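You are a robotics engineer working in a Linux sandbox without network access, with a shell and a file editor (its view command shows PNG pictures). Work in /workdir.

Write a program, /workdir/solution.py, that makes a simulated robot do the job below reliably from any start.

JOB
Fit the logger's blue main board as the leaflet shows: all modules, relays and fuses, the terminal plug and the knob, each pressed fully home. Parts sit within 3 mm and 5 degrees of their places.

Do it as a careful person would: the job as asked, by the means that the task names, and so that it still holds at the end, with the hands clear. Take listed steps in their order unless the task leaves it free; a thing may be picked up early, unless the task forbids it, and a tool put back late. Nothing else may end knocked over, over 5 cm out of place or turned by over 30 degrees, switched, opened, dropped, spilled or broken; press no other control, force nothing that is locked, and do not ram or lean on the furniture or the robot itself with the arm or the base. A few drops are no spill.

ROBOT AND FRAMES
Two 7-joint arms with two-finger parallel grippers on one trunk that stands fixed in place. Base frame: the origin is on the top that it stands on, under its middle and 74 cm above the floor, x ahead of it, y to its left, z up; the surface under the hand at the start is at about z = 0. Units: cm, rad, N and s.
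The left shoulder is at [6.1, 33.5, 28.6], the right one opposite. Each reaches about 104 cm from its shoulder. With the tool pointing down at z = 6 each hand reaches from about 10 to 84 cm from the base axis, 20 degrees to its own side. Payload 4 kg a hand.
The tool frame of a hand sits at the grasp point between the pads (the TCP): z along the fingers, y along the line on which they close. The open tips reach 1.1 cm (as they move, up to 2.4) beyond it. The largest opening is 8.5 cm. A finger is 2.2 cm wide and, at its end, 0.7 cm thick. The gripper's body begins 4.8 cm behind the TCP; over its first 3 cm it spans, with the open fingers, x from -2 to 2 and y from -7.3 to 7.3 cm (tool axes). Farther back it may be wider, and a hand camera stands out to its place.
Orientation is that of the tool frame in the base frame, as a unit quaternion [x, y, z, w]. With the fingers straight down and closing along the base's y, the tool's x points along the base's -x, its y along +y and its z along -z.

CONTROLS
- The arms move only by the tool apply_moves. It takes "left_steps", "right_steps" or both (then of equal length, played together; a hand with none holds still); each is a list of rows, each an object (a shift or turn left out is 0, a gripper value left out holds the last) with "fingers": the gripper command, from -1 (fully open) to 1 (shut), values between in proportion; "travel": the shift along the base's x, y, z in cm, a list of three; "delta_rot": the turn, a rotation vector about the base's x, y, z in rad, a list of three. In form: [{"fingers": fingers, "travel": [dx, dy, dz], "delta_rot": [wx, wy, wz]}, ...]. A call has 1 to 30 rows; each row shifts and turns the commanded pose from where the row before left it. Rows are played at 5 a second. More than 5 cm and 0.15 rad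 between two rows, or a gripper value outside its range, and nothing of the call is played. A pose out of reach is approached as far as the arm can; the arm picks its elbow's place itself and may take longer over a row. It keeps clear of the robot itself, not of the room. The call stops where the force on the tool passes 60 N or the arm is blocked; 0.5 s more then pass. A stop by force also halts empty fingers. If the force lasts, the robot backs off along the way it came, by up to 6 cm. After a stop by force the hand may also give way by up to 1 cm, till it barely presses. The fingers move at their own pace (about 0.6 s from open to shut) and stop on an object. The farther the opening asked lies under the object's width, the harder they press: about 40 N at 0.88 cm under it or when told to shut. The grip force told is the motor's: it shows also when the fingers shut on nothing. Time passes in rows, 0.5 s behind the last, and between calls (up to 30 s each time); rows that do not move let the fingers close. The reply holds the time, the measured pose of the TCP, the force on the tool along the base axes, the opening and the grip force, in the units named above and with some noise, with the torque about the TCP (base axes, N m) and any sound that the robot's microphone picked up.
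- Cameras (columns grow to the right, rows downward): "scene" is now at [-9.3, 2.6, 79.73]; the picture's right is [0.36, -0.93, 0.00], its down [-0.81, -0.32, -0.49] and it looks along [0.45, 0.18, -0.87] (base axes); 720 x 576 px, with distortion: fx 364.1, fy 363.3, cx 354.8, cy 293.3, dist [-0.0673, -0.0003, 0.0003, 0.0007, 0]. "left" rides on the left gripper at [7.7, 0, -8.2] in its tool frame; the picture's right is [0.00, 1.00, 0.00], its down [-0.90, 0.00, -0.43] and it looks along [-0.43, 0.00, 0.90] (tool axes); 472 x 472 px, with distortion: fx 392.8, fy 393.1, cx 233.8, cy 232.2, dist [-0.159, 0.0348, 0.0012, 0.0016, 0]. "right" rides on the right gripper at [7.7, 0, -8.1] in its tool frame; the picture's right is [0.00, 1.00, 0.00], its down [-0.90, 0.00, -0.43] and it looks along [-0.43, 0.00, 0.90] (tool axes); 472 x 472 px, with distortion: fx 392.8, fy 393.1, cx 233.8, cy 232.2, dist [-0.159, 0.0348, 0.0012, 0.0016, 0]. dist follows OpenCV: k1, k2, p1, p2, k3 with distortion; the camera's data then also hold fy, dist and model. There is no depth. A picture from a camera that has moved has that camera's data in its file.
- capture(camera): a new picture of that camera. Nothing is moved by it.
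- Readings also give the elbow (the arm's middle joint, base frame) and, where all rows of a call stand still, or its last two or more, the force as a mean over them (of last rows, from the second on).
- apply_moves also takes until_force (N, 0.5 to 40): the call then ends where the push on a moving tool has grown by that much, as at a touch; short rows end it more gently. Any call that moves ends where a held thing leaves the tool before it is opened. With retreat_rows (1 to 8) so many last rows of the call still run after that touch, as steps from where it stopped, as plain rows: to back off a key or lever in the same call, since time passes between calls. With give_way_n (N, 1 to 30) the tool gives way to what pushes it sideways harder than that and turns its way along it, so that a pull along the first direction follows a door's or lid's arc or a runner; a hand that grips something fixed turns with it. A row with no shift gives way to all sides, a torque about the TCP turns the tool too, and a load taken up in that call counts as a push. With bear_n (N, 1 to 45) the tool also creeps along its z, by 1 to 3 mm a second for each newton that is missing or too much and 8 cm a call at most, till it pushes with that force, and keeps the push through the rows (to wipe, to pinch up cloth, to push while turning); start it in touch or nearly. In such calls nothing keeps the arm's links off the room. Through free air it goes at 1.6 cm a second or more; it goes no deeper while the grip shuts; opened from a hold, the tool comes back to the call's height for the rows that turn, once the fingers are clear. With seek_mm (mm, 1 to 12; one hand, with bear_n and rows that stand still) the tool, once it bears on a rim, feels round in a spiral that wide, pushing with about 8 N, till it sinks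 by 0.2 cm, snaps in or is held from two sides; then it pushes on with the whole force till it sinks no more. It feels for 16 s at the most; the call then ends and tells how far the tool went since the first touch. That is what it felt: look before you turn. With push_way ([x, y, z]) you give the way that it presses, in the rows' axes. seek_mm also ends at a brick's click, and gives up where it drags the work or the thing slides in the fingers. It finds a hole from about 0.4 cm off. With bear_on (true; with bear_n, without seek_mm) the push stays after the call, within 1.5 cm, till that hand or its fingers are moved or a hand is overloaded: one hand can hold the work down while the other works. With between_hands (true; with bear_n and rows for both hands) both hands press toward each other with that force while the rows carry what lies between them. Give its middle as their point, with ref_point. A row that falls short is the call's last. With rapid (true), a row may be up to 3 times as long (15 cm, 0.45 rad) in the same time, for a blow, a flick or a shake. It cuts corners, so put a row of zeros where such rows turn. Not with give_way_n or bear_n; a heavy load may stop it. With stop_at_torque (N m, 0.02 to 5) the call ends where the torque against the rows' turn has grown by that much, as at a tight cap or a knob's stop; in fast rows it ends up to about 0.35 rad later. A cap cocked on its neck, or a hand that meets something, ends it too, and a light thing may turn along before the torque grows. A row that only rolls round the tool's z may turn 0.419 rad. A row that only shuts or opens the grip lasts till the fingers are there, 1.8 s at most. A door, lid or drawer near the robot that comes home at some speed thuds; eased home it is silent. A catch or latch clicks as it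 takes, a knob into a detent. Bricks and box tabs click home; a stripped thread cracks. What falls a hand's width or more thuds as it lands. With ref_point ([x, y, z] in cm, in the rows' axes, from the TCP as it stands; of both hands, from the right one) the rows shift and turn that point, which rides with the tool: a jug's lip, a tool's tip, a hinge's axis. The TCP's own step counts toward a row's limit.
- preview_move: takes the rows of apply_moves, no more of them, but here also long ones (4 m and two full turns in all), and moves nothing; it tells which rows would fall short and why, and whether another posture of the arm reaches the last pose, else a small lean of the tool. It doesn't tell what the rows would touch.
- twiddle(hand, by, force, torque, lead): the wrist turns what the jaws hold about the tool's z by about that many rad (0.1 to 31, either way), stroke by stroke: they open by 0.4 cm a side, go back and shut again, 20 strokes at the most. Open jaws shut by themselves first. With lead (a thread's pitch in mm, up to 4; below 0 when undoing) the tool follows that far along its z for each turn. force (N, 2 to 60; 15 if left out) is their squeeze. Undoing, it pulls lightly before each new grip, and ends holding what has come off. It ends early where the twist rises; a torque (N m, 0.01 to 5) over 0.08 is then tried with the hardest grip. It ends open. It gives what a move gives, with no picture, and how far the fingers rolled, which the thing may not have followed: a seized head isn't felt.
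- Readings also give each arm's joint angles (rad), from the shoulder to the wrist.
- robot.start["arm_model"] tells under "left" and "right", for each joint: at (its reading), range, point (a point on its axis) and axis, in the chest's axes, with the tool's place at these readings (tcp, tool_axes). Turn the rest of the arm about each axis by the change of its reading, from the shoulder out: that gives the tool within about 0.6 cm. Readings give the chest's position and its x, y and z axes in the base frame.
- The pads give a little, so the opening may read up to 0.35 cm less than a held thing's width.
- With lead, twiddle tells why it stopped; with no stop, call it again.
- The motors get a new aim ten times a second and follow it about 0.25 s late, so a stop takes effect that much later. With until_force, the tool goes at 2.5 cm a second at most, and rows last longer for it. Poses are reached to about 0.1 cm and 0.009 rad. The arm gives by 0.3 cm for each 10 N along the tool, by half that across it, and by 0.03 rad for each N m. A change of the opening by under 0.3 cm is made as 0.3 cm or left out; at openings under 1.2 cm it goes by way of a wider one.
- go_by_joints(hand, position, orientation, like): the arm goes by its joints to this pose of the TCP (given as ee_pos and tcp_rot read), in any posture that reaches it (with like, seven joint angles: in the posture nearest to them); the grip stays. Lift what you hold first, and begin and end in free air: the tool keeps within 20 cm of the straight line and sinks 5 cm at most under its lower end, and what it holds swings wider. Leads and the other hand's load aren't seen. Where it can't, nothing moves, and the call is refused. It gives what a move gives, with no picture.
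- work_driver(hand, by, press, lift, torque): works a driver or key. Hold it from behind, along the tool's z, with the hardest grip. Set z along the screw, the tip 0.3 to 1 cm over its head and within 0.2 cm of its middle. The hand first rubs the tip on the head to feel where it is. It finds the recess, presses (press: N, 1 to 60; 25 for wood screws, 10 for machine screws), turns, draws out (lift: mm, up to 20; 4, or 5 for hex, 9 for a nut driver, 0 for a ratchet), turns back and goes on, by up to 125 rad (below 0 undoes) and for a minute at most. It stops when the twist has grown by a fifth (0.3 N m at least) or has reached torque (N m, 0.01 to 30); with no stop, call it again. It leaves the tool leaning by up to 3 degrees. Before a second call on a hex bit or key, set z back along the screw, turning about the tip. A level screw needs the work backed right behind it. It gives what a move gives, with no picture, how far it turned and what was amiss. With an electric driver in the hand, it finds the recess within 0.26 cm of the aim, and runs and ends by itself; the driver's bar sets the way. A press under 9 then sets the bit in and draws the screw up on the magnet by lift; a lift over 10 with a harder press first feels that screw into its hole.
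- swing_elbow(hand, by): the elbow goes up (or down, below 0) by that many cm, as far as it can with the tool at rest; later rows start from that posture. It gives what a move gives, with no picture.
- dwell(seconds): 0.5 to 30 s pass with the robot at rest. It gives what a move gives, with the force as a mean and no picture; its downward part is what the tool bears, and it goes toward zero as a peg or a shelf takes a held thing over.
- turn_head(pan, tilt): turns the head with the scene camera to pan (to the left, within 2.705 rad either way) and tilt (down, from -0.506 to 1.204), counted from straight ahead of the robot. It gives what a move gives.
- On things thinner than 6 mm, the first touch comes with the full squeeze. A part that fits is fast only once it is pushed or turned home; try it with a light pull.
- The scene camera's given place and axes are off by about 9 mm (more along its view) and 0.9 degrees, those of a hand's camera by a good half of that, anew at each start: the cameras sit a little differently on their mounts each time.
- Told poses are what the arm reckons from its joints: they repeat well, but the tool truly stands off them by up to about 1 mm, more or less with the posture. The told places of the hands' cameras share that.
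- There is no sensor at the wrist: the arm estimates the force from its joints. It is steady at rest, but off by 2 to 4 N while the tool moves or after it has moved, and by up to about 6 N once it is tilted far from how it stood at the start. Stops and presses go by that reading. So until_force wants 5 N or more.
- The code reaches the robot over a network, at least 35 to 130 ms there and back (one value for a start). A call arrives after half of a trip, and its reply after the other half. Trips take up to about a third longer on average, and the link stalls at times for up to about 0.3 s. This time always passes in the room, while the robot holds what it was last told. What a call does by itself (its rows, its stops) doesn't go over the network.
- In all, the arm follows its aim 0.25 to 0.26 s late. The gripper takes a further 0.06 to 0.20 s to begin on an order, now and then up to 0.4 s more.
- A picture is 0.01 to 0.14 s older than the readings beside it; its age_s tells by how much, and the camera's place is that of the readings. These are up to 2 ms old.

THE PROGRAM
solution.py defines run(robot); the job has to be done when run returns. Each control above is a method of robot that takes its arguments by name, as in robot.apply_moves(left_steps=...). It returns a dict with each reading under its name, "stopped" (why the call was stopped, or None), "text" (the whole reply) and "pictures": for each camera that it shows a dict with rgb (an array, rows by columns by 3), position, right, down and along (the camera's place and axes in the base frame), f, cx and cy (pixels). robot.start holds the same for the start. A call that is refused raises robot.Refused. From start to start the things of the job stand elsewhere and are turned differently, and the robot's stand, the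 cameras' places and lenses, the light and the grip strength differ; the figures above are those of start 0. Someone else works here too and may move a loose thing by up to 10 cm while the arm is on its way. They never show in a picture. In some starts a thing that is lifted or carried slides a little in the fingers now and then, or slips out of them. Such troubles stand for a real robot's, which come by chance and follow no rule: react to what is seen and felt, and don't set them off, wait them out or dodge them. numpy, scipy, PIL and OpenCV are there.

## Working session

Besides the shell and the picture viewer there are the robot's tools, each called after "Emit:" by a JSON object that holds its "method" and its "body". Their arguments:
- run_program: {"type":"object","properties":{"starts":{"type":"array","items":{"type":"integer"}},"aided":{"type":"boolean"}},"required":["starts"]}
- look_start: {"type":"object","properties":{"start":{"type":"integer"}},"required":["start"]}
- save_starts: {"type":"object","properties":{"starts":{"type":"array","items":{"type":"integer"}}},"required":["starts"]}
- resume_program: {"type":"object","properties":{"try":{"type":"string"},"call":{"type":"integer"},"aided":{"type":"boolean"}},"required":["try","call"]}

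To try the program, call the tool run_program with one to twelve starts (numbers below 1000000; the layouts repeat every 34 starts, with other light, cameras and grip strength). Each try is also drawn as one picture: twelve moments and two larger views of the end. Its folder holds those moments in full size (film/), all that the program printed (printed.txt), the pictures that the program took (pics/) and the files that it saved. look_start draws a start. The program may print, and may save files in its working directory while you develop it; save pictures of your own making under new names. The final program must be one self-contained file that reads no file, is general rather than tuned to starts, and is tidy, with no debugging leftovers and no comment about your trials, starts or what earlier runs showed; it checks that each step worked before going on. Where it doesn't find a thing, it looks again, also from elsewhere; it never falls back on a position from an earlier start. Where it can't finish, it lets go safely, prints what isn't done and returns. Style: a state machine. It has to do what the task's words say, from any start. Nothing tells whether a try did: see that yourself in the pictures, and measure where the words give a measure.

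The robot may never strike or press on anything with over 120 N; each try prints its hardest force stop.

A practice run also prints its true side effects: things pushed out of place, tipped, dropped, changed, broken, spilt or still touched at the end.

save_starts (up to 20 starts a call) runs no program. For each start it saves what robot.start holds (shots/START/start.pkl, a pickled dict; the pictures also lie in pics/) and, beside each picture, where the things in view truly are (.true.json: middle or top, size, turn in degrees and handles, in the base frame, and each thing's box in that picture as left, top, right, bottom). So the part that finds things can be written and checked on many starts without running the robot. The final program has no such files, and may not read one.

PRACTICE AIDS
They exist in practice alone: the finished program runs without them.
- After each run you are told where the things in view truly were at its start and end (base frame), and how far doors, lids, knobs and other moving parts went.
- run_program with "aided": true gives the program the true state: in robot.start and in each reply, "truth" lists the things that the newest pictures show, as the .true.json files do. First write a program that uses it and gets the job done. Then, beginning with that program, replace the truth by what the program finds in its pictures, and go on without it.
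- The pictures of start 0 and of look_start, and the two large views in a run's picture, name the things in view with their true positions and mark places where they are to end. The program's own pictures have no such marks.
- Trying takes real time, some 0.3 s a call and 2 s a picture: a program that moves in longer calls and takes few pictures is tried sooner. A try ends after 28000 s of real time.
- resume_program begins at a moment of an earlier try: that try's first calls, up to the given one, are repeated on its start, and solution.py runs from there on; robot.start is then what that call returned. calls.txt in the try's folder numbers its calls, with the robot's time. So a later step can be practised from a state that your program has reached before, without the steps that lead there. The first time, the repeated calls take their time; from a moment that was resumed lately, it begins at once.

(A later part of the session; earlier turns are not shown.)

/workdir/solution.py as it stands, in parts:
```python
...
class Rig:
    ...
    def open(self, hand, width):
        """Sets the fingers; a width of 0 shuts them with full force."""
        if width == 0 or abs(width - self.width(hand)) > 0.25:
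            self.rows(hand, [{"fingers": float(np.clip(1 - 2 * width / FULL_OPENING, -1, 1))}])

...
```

View /workdir/viz/a.png

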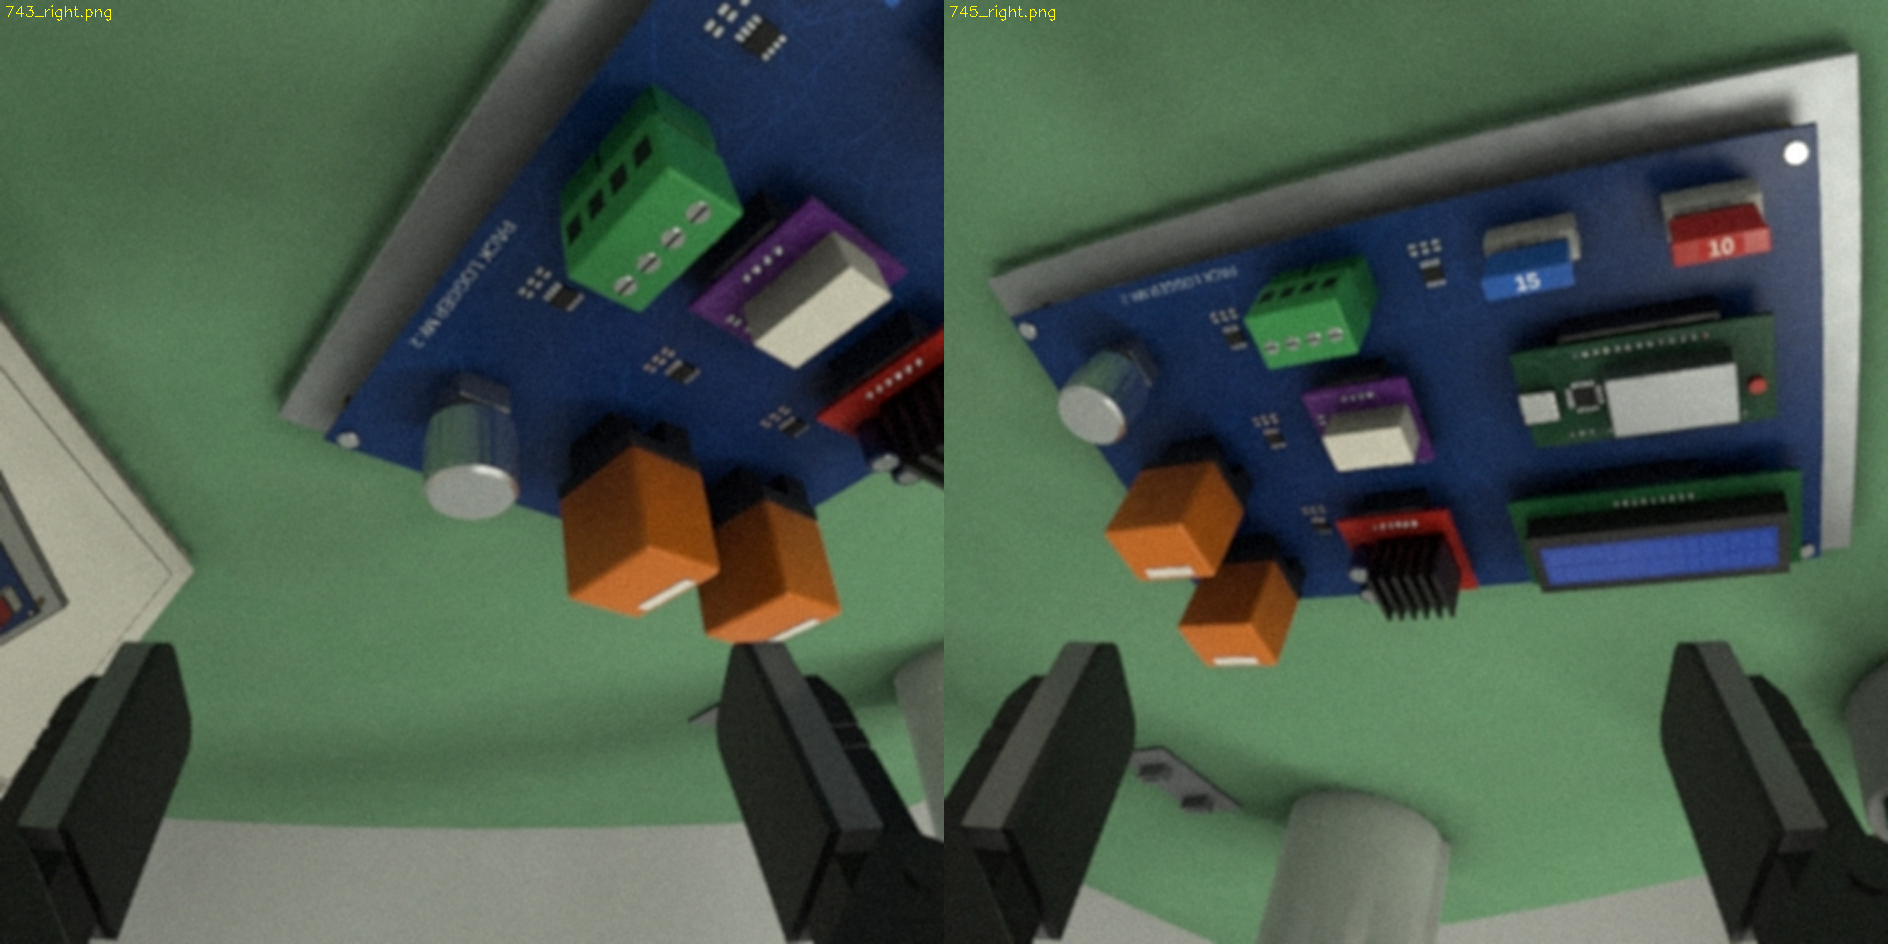

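```bash
cd /workdir && cmp solution.py bak/sol_046.py && echo same && wc -l solution.py
```

```text
same
2870 solution.py
```

Emit:
{"method": "run_program", "body": {"starts": [112,120,113,103,108,129], "aided": false}}

```text
start 112: the program ran to its end; ended at 1879 s after 824 calls; force stops 0; side effects: none; picture: runs/047_start112/film.png
truly, at the start (base frame, cm): blue main board middle [23.2, -18.6, 2.1], turned -100.0 degrees; display module middle [31.9, 3.9, 0.9], turned -6.0 degrees; controller module middle [1.7, -9.7, 0.9], turned -132.0 degrees; red driver module middle [-0.4, -25.1, 1.4], turned -50.0 degrees; purple shunt module middle [34.9, -44.8, 1.0], turned 119.0 degrees; orange relay middle [22.3, -42.5, 1.1], turned -139.0 degrees; orange relay middle [28.8, -54.9, 1.1], turned 120.0 degrees; red blade fuse middle [14.4, -2.0, 0.2], turned -76.0 degrees; blue blade fuse middle [13.4, 2.8, 0.2], turned 16.0 degrees; green terminal plug middle [7.0, -52.8, 0.8], turned -13.0 degrees; silver knob middle [24.3, -36.3, 0.9], turned -135.0 degrees; fuse stand middle [22.5, 11.5, 0.6], turned -90.0 degrees; logger leaflet middle [49.8, -24.6, 13.3], turned -95.0 degrees
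truly, at the end (base frame, cm): blue main board middle [23.2, -18.6, 2.1], turned -100.0 degrees; display module middle [28.0, -13.2, 3.0], turned -100.0 degrees; controller module middle [22.9, -11.9, 2.9], turned -100.0 degrees; red driver module middle [26.7, -20.7, 3.4], turned -100.0 degrees; purple shunt module middle [21.7, -19.2, 3.0], turned -100.0 degrees; orange relay middle [26.2, -26.5, 4.0], turned -100.0 degrees; orange relay middle [21.8, -25.7, 4.0], turned -99.0 degrees; red blade fuse middle [19.3, -9.2, 3.1], turned -100.0 degrees; blue blade fuse middle [18.7, -13.2, 3.2], turned 80.0 degrees; green terminal plug middle [17.8, -18.5, 3.2], turned -100.0 degrees; silver knob middle [17.6, -25.4, 3.9], turned -127.0 degrees
Setback (relay): it has slipped out of the fingers.
Setback (red fuse): no posture for the hand.
Setback (plug): it has slipped out of the fingers.
All parts are fitted.

start 120: the program ran to its end; ended at 1522 s after 681 calls; force stops 0; side effects: none; picture: runs/047_start120/film.png
truly, at the start (base frame, cm): blue main board middle [26.5, -7.2, 2.1], turned -91.0 degrees; display module middle [28.1, 18.1, 0.9], turned 1.0 degrees; controller module middle [22.9, 38.3, 0.9], turned -105.0 degrees; red driver module middle [18.6, -30.4, 1.4], turned 137.0 degrees; purple shunt module middle [36.5, -31.2, 1.0], turned 75.0 degrees; orange relay middle [35.9, -24.4, 1.1], turned -92.0 degrees; orange relay middle [32.5, -38.5, 1.1], turned -165.0 degrees; red blade fuse middle [39.9, 24.5, 0.2], turned 10.0 degrees; blue blade fuse middle [24.4, 13.1, 0.2], turned 17.0 degrees; green terminal plug middle [22.0, -35.8, 0.8], turned -173.0 degrees; silver knob middle [14.0, -9.3, 0.9], turned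 69.0 degrees; logger leaflet middle [54.5, -13.5, 13.3], turned -91.0 degrees; fuse stand middle [27.5, 26.5, 0.6], turned -90.0 degrees
truly, at the end (base frame, cm): blue main board middle [26.5, -7.2, 2.1], turned -91.0 degrees; display module middle [30.5, -1.1, 3.0], turned -91.0 degrees; controller module middle [25.3, -0.6, 3.0], turned -91.0 degrees; red driver module middle [30.3, -8.7, 3.4], turned -91.0 degrees; purple shunt module middle [25.1, -8.0, 3.1], turned -91.0 degrees; orange relay middle [26.2, -14.4, 4.0], turned -92.0 degrees; orange relay middle [30.6, -14.5, 4.0], turned -92.0 degrees; red blade fuse middle [21.4, 1.5, 3.2], turned -91.0 degrees; blue blade fuse middle [21.3, -2.5, 3.2], turned -91.0 degrees; green terminal plug middle [21.2, -7.8, 3.2], turned -91.0 degrees; silver knob middle [21.9, -14.7, 3.9], turned -109.0 degrees
Setback (controller): it can't be made out.
All parts are fitted.

start 113: the program ran to its end; ended at 1773 s after 808 calls; force stops 0; side effects: none; picture: runs/047_start113/film.png
truly, at the start (base frame, cm): blue main board middle [31.0, -1.5, 2.1], turned -91.0 degrees; display module middle [8.7, 13.4, 0.9], turned 138.0 degrees; controller module middle [44.1, 17.3, 0.9], turned -32.0 degrees; red driver module middle [12.3, 4.6, 1.4], turned -43.0 degrees; purple shunt module middle [12.6, -18.8, 1.0], turned -52.0 degrees; orange relay middle [35.3, -27.4, 1.1], turned 15.0 degrees; red blade fuse middle [19.0, 13.7, 0.2], turned -78.0 degrees; blue blade fuse middle [40.5, 31.9, 0.2], turned 35.0 degrees; green terminal plug middle [42.7, -34.0, 0.8], turned -179.0 degrees; silver knob middle [28.3, -26.3, 0.9], turned -172.0 degrees; logger leaflet middle [53.2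, -9.4, 13.3], turned -84.0 degrees; fuse stand middle [27.5, 26.5, 0.6], turned -90.0 degrees
truly, at the end (base frame, cm): blue main board middle [31.0, -1.5, 2.1], turned -91.0 degrees; display module middle [34.9, 4.6, 3.0], turned -91.0 degrees; controller module middle [29.7, 5.1, 3.0], turned -91.0 degrees; red driver module middle [34.7, -3.0, 3.4], turned -91.0 degrees; purple shunt module middle [29.6, -2.3, 3.0], turned -92.0 degrees; orange relay middle [30.6, -8.7, 4.0], turned -91.0 degrees; orange relay middle [35.0, -8.8, 4.0], turned -91.0 degrees; red blade fuse middle [25.8, 7.2, 3.2], turned -94.0 degrees; blue blade fuse middle [25.7, 3.2, 3.1], turned 89.0 degrees; green terminal plug middle [25.7, -2.2, 3.2], turned -91.0 degrees; silver knob middle [26.4, -9.0, 3.9], turned 59.0 degrees
Setback (relay): it has slipped out of the fingers.
Setback (relay): it has slipped out of the fingers.
Setback (knob): it has slipped out of the fingers.
All parts are fitted.

start 103: the program ran to its end; ended at 1514 s after 663 calls; force stops 0; side effects: none; picture: runs/047_start103/film.png
truly, at the start (base frame, cm): blue main board middle [25.8, 3.4, 2.1], turned 93.0 degrees; display module middle [23.1, 33.9, 0.9], turned 8.0 degrees; controller module middle [11.8, 20.0, 0.9], turned -168.0 degrees; red driver module middle [33.1, -30.9, 1.4], turned -114.0 degrees; purple shunt module middle [27.2, -39.2, 1.0], turned 161.0 degrees; orange relay middle [23.5, -13.1, 1.1], turned 67.0 degrees; orange relay middle [22.0, -31.3, 1.1], turned 56.0 degrees; red blade fuse middle [48.8, 31.3, 0.2], turned 105.0 degrees; blue blade fuse middle [17.1, 27.5, 0.2], turned -79.0 degrees; green terminal plug middle [16.5, -24.6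, 0.8], turned -82.0 degrees; silver knob middle [22.4, -19.4, 0.9], turned -155.0 degrees; logger leaflet middle [50.4, -16.9, 13.3], turned -89.0 degrees; fuse stand middle [27.5, 26.5, 0.6], turned -90.0 degrees
truly, at the end (base frame, cm): blue main board middle [25.8, 3.4, 2.1], turned 93.0 degrees; display module middle [22.3, -3.0, 3.0], turned 93.0 degrees; controller module middle [27.5, -3.1, 2.9], turned 93.0 degrees; red driver module middle [21.9, 4.5, 3.4], turned 93.0 degrees; purple shunt module middle [27.1, 4.3, 3.1], turned 93.0 degrees; orange relay middle [25.5, 10.6, 4.0], turned 93.0 degrees; orange relay middle [21.2, 10.3, 4.0], turned 93.0 degrees; red blade fuse middle [31.6, -4.9, 3.2], turned 96.0 degrees; blue blade fuse middle [31.4, -0.9, 3.2], turned 95.0 degrees; green terminal plug middle [31.0, 4.5, 3.2], turned 93.0 degrees; silver knob middle [29.7, 11.2, 3.9], turned -180.0 degrees
All parts are fitted.

start 108: the program ran to its end; ended at 1825 s after 780 calls; force stops 0; side effects: none; picture: runs/047_start108/film.png
truly, at the start (base frame, cm): blue main board middle [21.2, -1.6, 2.1], turned 97.0 degrees; display module middle [4.9, 20.1, 0.9], turned 9.0 degrees; controller module middle [24.5, 24.7, 0.9], turned -166.0 degrees; red driver module middle [34.2, -42.3, 1.4], turned 93.0 degrees; purple shunt module middle [33.9, -6.2, 1.0], turned -127.0 degrees; orange relay middle [18.1, -41.9, 1.1], turned -141.0 degrees; orange relay middle [27.0, -26.8, 1.1], turned -146.0 degrees; red blade fuse middle [37.1, 18.8, 0.2], turned -173.0 degrees; blue blade fuse middle [19.8, 35.9, 0.2], turned 52.0 degrees; green terminal plug middle [14.5, -20.0, 0.8], turned -13.0 degrees; silver knob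 middle [41.5, -23.2, 0.9], turned 116.0 degrees; logger leaflet middle [56.1, 3.5, 13.3], turned -84.0 degrees; fuse stand middle [27.5, 31.5, 0.6], turned -90.0 degrees
truly, at the end (base frame, cm): blue main board middle [21.2, -1.5, 2.1], turned 97.0 degrees; display module middle [18.1, -8.1, 3.0], turned 97.0 degrees; controller module middle [23.3, -7.9, 2.9], turned 97.0 degrees; red driver module middle [17.2, -0.6, 3.4], turned 97.0 degrees; purple shunt module middle [22.4, -0.6, 3.1], turned 97.0 degrees; orange relay middle [16.1, 5.1, 4.0], turned 97.0 degrees; orange relay middle [20.5, 5.7, 4.0], turned 97.0 degrees; red blade fuse middle [27.6, -9.5, 3.1], turned -83.0 degrees; blue blade fuse middle [27.1, -5.4, 3.1], turned -83.0 degrees; green terminal plug middle [26.3, -0.1, 3.2], turned 97.0 degrees; silver knob middle [24.6, 6.5, 3.9], turned 24.0 degrees
Setback (driver): it can't be made out.
Setback (relay): it has slipped out of the fingers.
All parts are fitted.

start 129: the program ran to its end; ended at 1515 s after 693 calls; force stops 0; side effects: none; picture: runs/047_start129/film.png
truly, at the start (base frame, cm): blue main board middle [30.1, 8.0, 2.1], turned -102.0 degrees; display module middle [28.8, 29.9, 0.9], turned 37.0 degrees; controller module middle [15.1, 32.7, 0.9], turned -107.0 degrees; red driver module middle [37.9, -9.1, 1.4], turned 2.0 degrees; purple shunt module middle [30.1, -18.5, 1.0], turned -154.0 degrees; orange relay middle [43.1, -23.4, 1.1], turned -174.0 degrees; orange relay middle [6.2, -21.3, 1.1], turned -151.0 degrees; red blade fuse middle [47.3, 38.3, 0.2], turned -1.0 degrees; blue blade fuse middle [12.3, 16.1, 0.2], turned -112.0 degrees; green terminal plug middle [29.7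, -11.5, 0.8], turned 100.0 degrees; silver knob middle [16.9, -9.8, 0.9], turned 24.0 degrees; logger leaflet middle [56.4, 9.5, 13.3], turned -89.0 degrees; fuse stand middle [27.5, 41.5, 0.6], turned -90.0 degrees
truly, at the end (base frame, cm): blue main board middle [30.1, 8.0, 2.1], turned -102.0 degrees; display module middle [35.1, 13.3, 3.0], turned -102.0 degrees; controller module middle [30.1, 14.7, 3.0], turned -102.0 degrees; red driver module middle [33.5, 5.8, 3.4], turned -101.0 degrees; purple shunt module middle [28.5, 7.5, 3.0], turned -102.0 degrees; orange relay middle [28.4, 1.0, 4.0], turned -102.0 degrees; orange relay middle [32.7, 0.1, 4.0], turned -102.0 degrees; red blade fuse middle [26.6, 17.5, 3.2], turned -101.0 degrees; blue blade fuse middle [25.7, 13.7, 3.3], turned 79.0 degrees; green terminal plug middle [24.7, 8.3, 3.2], turned -102.0 degrees; silver knob middle [24.2, 1.5, 3.9], turned 154.0 degrees
Setback (relay): it has slipped out of the fingers.
All parts are fitted.
```

```bash
cd /workdir && ls runs/047_start129 && cat runs/047_start129/printed.txt | tail -20
```

```text
calls.txt
film
film.png
pics
printed.txt
solution.py
Setback (relay): it has slipped out of the fingers.
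All parts are fitted.
```

View /workdir/runs/047_start129/film.png

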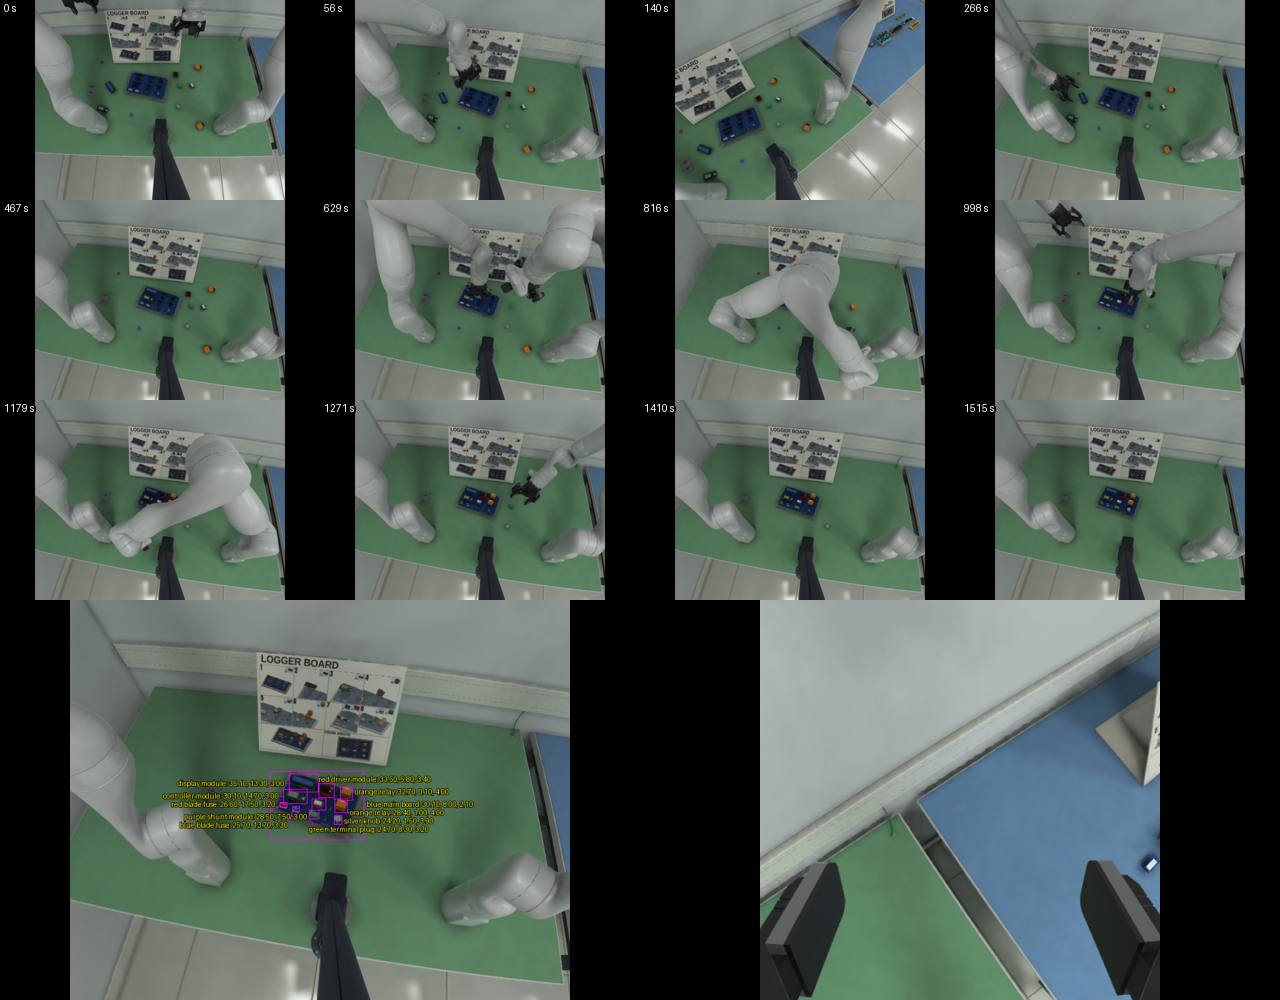

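```bash
cd /workdir
cat > dev/ends.py <<'EOF'
import re,sys,numpy as np
rows={}
for line in open(sys.argv[1]):
    if ':' not in line: continue
    tag,rest=line.split(':',1)
    T=[(n.strip(),np.array([float(x),float(y),float(z)]),float(a)) for n,x,y,z,a in re.findall(r'([a-z ]+) middle \[([-\d.]+), ([-\d.]+), ([-\d.]+)\], turned ([-\d.]+)',rest)]
    b=[t for t in T if 'board' in t[0]][0]; a=np.radians(b[2]); R=np.array([[np.cos(a),np.sin(a)],[-np.sin(a),np.cos(a)]])
    for n,p,y in T:
        if 'board' in n or 'leaflet' in n or 'stand' in n: continue
        q=R@(p[:2]-b[1][:2]); d=(y-b[2]+180)%360-180
        if 'fuse' in n: d=(d+90)%180-90
        if 'knob' in n: d=0
        if 'relay' in n: n+=' A' if q[1]>2 else ' B'
        rows.setdefault(n,[]).append((tag,q[0],q[1],p[2],d))
for n,r in rows.items():
    A=np.array([x[1:] for x in r]); m=np.median(A,0)
    print(f'{n:22s} n={len(r)} median {m[:3].round(2)} worst xy {np.hypot(*(A[:,:2]-m[:2]).T).max():.2f} z {A[:,2].min()}..{A[:,2].max()} turn {np.abs(A[:,3]).max():.0f}')
EOF
cat > /tmp/e047.txt <<'EOF'
112: blue main board middle [23.2, -18.6, 2.1], turned -100.0 degrees; display module middle [28.0, -13.2, 3.0], turned -100.0 degrees; controller module middle [22.9, -11.9, 2.9], turned -100.0 degrees; red driver module middle [26.7, -20.7, 3.4], turned -100.0 degrees; purple shunt module middle [21.7, -19.2, 3.0], turned -100.0 degrees; orange relay middle [26.2, -26.5, 4.0], turned -100.0 degrees; orange relay middle [21.8, -25.7, 4.0], turned -99.0 degrees; red blade fuse middle [19.3, -9.2, 3.1], turned -100.0 degrees; blue blade fuse middle [18.7, -13.2, 3.2], turned 80.0 degrees; green terminal plug middle [17.8, -18.5, 3.2], turned -100.0 degrees; silver knob middle [17.6, -25.4, 3.9], turned -127.0 degrees
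120: blue main board middle [26.5, -7.2, 2.1], turned -91.0 degrees; display module middle [30.5, -1.1, 3.0], turned -91.0 degrees; controller module middle [25.3, -0.6, 3.0], turned -91.0 degrees; red driver module middle [30.3, -8.7, 3.4], turned -91.0 degrees; purple shunt module middle [25.1, -8.0, 3.1], turned -91.0 degrees; orange relay middle [26.2, -14.4, 4.0], turned -92.0 degrees; orange relay middle [30.6, -14.5, 4.0], turned -92.0 degrees; red blade fuse middle [21.4, 1.5, 3.2], turned -91.0 degrees; blue blade fuse middle [21.3, -2.5, 3.2], turned -91.0 degrees; green terminal plug middle [21.2, -7.8, 3.2], turned -91.0 degrees; silver knob middle [21.9, -14.7, 3.9], turned -109.0 degrees
113: blue main board middle [31.0, -1.5, 2.1], turned -91.0 degrees; display module middle [34.9, 4.6, 3.0], turned -91.0 degrees; controller module middle [29.7, 5.1, 3.0], turned -91.0 degrees; red driver module middle [34.7, -3.0, 3.4], turned -91.0 degrees; purple shunt module middle [29.6, -2.3, 3.0], turned -92.0 degrees; orange relay middle [30.6, -8.7, 4.0], turned -91.0 degrees; orange relay middle [35.0, -8.8, 4.0], turned -91.0 degrees; red blade fuse middle [25.8, 7.2, 3.2], turned -94.0 degrees; blue blade fuse middle [25.7, 3.2, 3.1], turned 89.0 degrees; green terminal plug middle [25.7, -2.2, 3.2], turned -91.0 degrees; silver knob middle [26.4, -9.0, 3.9], turned 59.0 degrees
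103: blue main board middle [25.8, 3.4, 2.1], turned 93.0 degrees; display module middle [22.3, -3.0, 3.0], turned 93.0 degrees; controller module middle [27.5, -3.1, 2.9], turned 93.0 degrees; red driver module middle [21.9, 4.5, 3.4], turned 93.0 degrees; purple shunt module middle [27.1, 4.3, 3.1], turned 93.0 degrees; orange relay middle [25.5, 10.6, 4.0], turned 93.0 degrees; orange relay middle [21.2, 10.3, 4.0], turned 93.0 degrees; red blade fuse middle [31.6, -4.9, 3.2], turned 96.0 degrees; blue blade fuse middle [31.4, -0.9, 3.2], turned 95.0 degrees; green terminal plug middle [31.0, 4.5, 3.2], turned 93.0 degrees; silver knob middle [29.7, 11.2, 3.9], turned -180.0 degrees
108: blue main board middle [21.2, -1.5, 2.1], turned 97.0 degrees; display module middle [18.1, -8.1, 3.0], turned 97.0 degrees; controller module middle [23.3, -7.9, 2.9], turned 97.0 degrees; red driver module middle [17.2, -0.6, 3.4], turned 97.0 degrees; purple shunt module middle [22.4, -0.6, 3.1], turned 97.0 degrees; orange relay middle [16.1, 5.1, 4.0], turned 97.0 degrees; orange relay middle [20.5, 5.7, 4.0], turned 97.0 degrees; red blade fuse middle [27.6, -9.5, 3.1], turned -83.0 degrees; blue blade fuse middle [27.1, -5.4, 3.1], turned -83.0 degrees; green terminal plug middle [26.3, -0.1, 3.2], turned 97.0 degrees; silver knob middle [24.6, 6.5, 3.9], turned 24.0 degrees
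129: blue main board middle [30.1, 8.0, 2.1], turned -102.0 degrees; display module middle [35.1, 13.3, 3.0], turned -102.0 degrees; controller module middle [30.1, 14.7, 3.0], turned -102.0 degrees; red driver module middle [33.5, 5.8, 3.4], turned -101.0 degrees; purple shunt module middle [28.5, 7.5, 3.0], turned -102.0 degrees; orange relay middle [28.4, 1.0, 4.0], turned -102.0 degrees; orange relay middle [32.7, 0.1, 4.0], turned -102.0 degrees; red blade fuse middle [26.6, 17.5, 3.2], turned -101.0 degrees; blue blade fuse middle [25.7, 13.7, 3.3], turned 79.0 degrees; green terminal plug middle [24.7, 8.3, 3.2], turned -102.0 degrees; silver knob middle [24.2, 1.5, 3.9], turned 154.0 degrees
EOF
python3 dev/ends.py /tmp/e047.txt; for d in runs/046_* runs/047_*; do echo "$d: $(cat $d/printed.txt | tr '\n' '|')"; done; sed -n 1,60p solution.py
```

```text
display module         n=6 median [-6.17  3.81  3.  ] worst xy 0.08 z 3.0..3.0 turn 0
controller module      n=6 median [-6.58 -1.38  2.95] worst xy 0.09 z 2.9..3.0 turn 0
red driver module      n=6 median [1.43 3.82 3.4 ] worst xy 0.13 z 3.4..3.4 turn 1
purple shunt module    n=6 median [ 0.82 -1.38  3.05] worst xy 0.11 z 3.0..3.1 turn 1
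orange relay A         n=6 median [7.21 4.23 4.  ] worst xy 0.11 z 4.0..4.0 turn 1
orange relay B         n=6 median [ 7.21 -0.18  4.  ] worst xy 0.10 z 4.0..4.0 turn 1
red blade fuse         n=6 median [-8.6  -5.37  3.2 ] worst xy 0.12 z 3.1..3.2 turn 3
blue blade fuse        n=6 median [-4.6  -5.38  3.2 ] worst xy 0.13 z 3.1..3.3 turn 2
green terminal plug    n=6 median [ 0.81 -5.29  3.2 ] worst xy 0.12 z 3.2..3.2 turn 0
silver knob            n=6 median [ 7.58 -4.38  3.9 ] worst xy 0.10 z 3.9..3.9 turn 0
runs/046_start102: Setback (red fuse): it has slipped out of the fingers.|All parts are fitted.|
runs/046_start110: Setback (blue fuse): there is no room for the fingers.|All parts are fitted.|
runs/046_start111: All parts are fitted.|
runs/046_start114: All parts are fitted.|
runs/046_start116: Setback (relay): the part is not in the fingers as it should be.|Setback (relay): it is no longer where it was.|Setback (relay): it has slipped out of the fingers.|All parts are fitted.|
runs/046_start133: Setback (shunt): it has slipped out of the fingers.|All parts are fitted.|
runs/047_start103: All parts are fitted.|
runs/047_start108: Setback (driver): it can't be made out.|Setback (relay): it has slipped out of the fingers.|All parts are fitted.|
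runs/047_start112: Setback (relay): it has slipped out of the fingers.|Setback (red fuse): no posture for the hand.|Setback (plug): it has slipped out of the fingers.|All parts are fitted.|
runs/047_start113: Setback (relay): it has slipped out of the fingers.|Setback (relay): it has slipped out of the fingers.|Setback (knob): it has slipped out of the fingers.|All parts are fitted.|
runs/047_start120: Setback (controller): it can't be made out.|All parts are fitted.|
runs/047_start129: Setback (relay): it has slipped out of the fingers.|All parts are fitted.|
"""Fits the logger's main board in the order of its leaflet.

The head camera finds the table, the leaflet, the board and the loose parts. The hand
cameras are calibrated on the board and then measure each part on the table, in the
fingers and in its socket, by fitting box models to the edges in the picture. A planner
with its own kinematics picks arm, grip and route, and sets a part down in between where
it has to be turned upright or passed to the other arm. A state machine (Job) drives it.

Lengths are in cm, angles in rad; poses are 4 x 4 matrices in the base frame.
"""
import copy
import itertools
from contextlib import suppress
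from dataclasses import dataclass, replace
from functools import lru_cache

import cv2
import numpy as np
from numpy.lib.stride_tricks import sliding_window_view
from scipy.ndimage import distance_transform_edt
from scipy.spatial import ConvexHull
from scipy.spatial.transform import Rotation

# ---------------------------------------------------------------------------- geometry

EX, EY, EZ = np.eye(3)
EIGHTHS = np.arange(8) * np.pi / 4
CORNERS = np.array(list(itertools.product((-1.0, 1.0), repeat=3)))


def unit(v):
    return v / np.maximum(np.linalg.norm(v, axis=-1, keepdims=True), 1e-9)


def turn(vector):
    return Rotation.from_rotvec(vector).as_matrix()


def turn_vector(matrix):
    return Rotation.from_matrix(matrix).as_rotvec()


def pose(rotation=None, place=(0, 0, 0)):
    out = np.eye(4)
    out[:3, :3] = np.eye(3) if rotation is None else rotation
    out[:3, 3] = place
    return out


def flat_pose(x, y, yaw, z=0.0):
    return pose(turn(EZ * yaw), (x, y, z))


def inverse(t):
    return pose(t[:3, :3].T, -t[:3, :3].T @ t[:3, 3])


def carry(t, points):
    return np.asarray(points, float) @ t[:3, :3].T + t[:3, 3]
```

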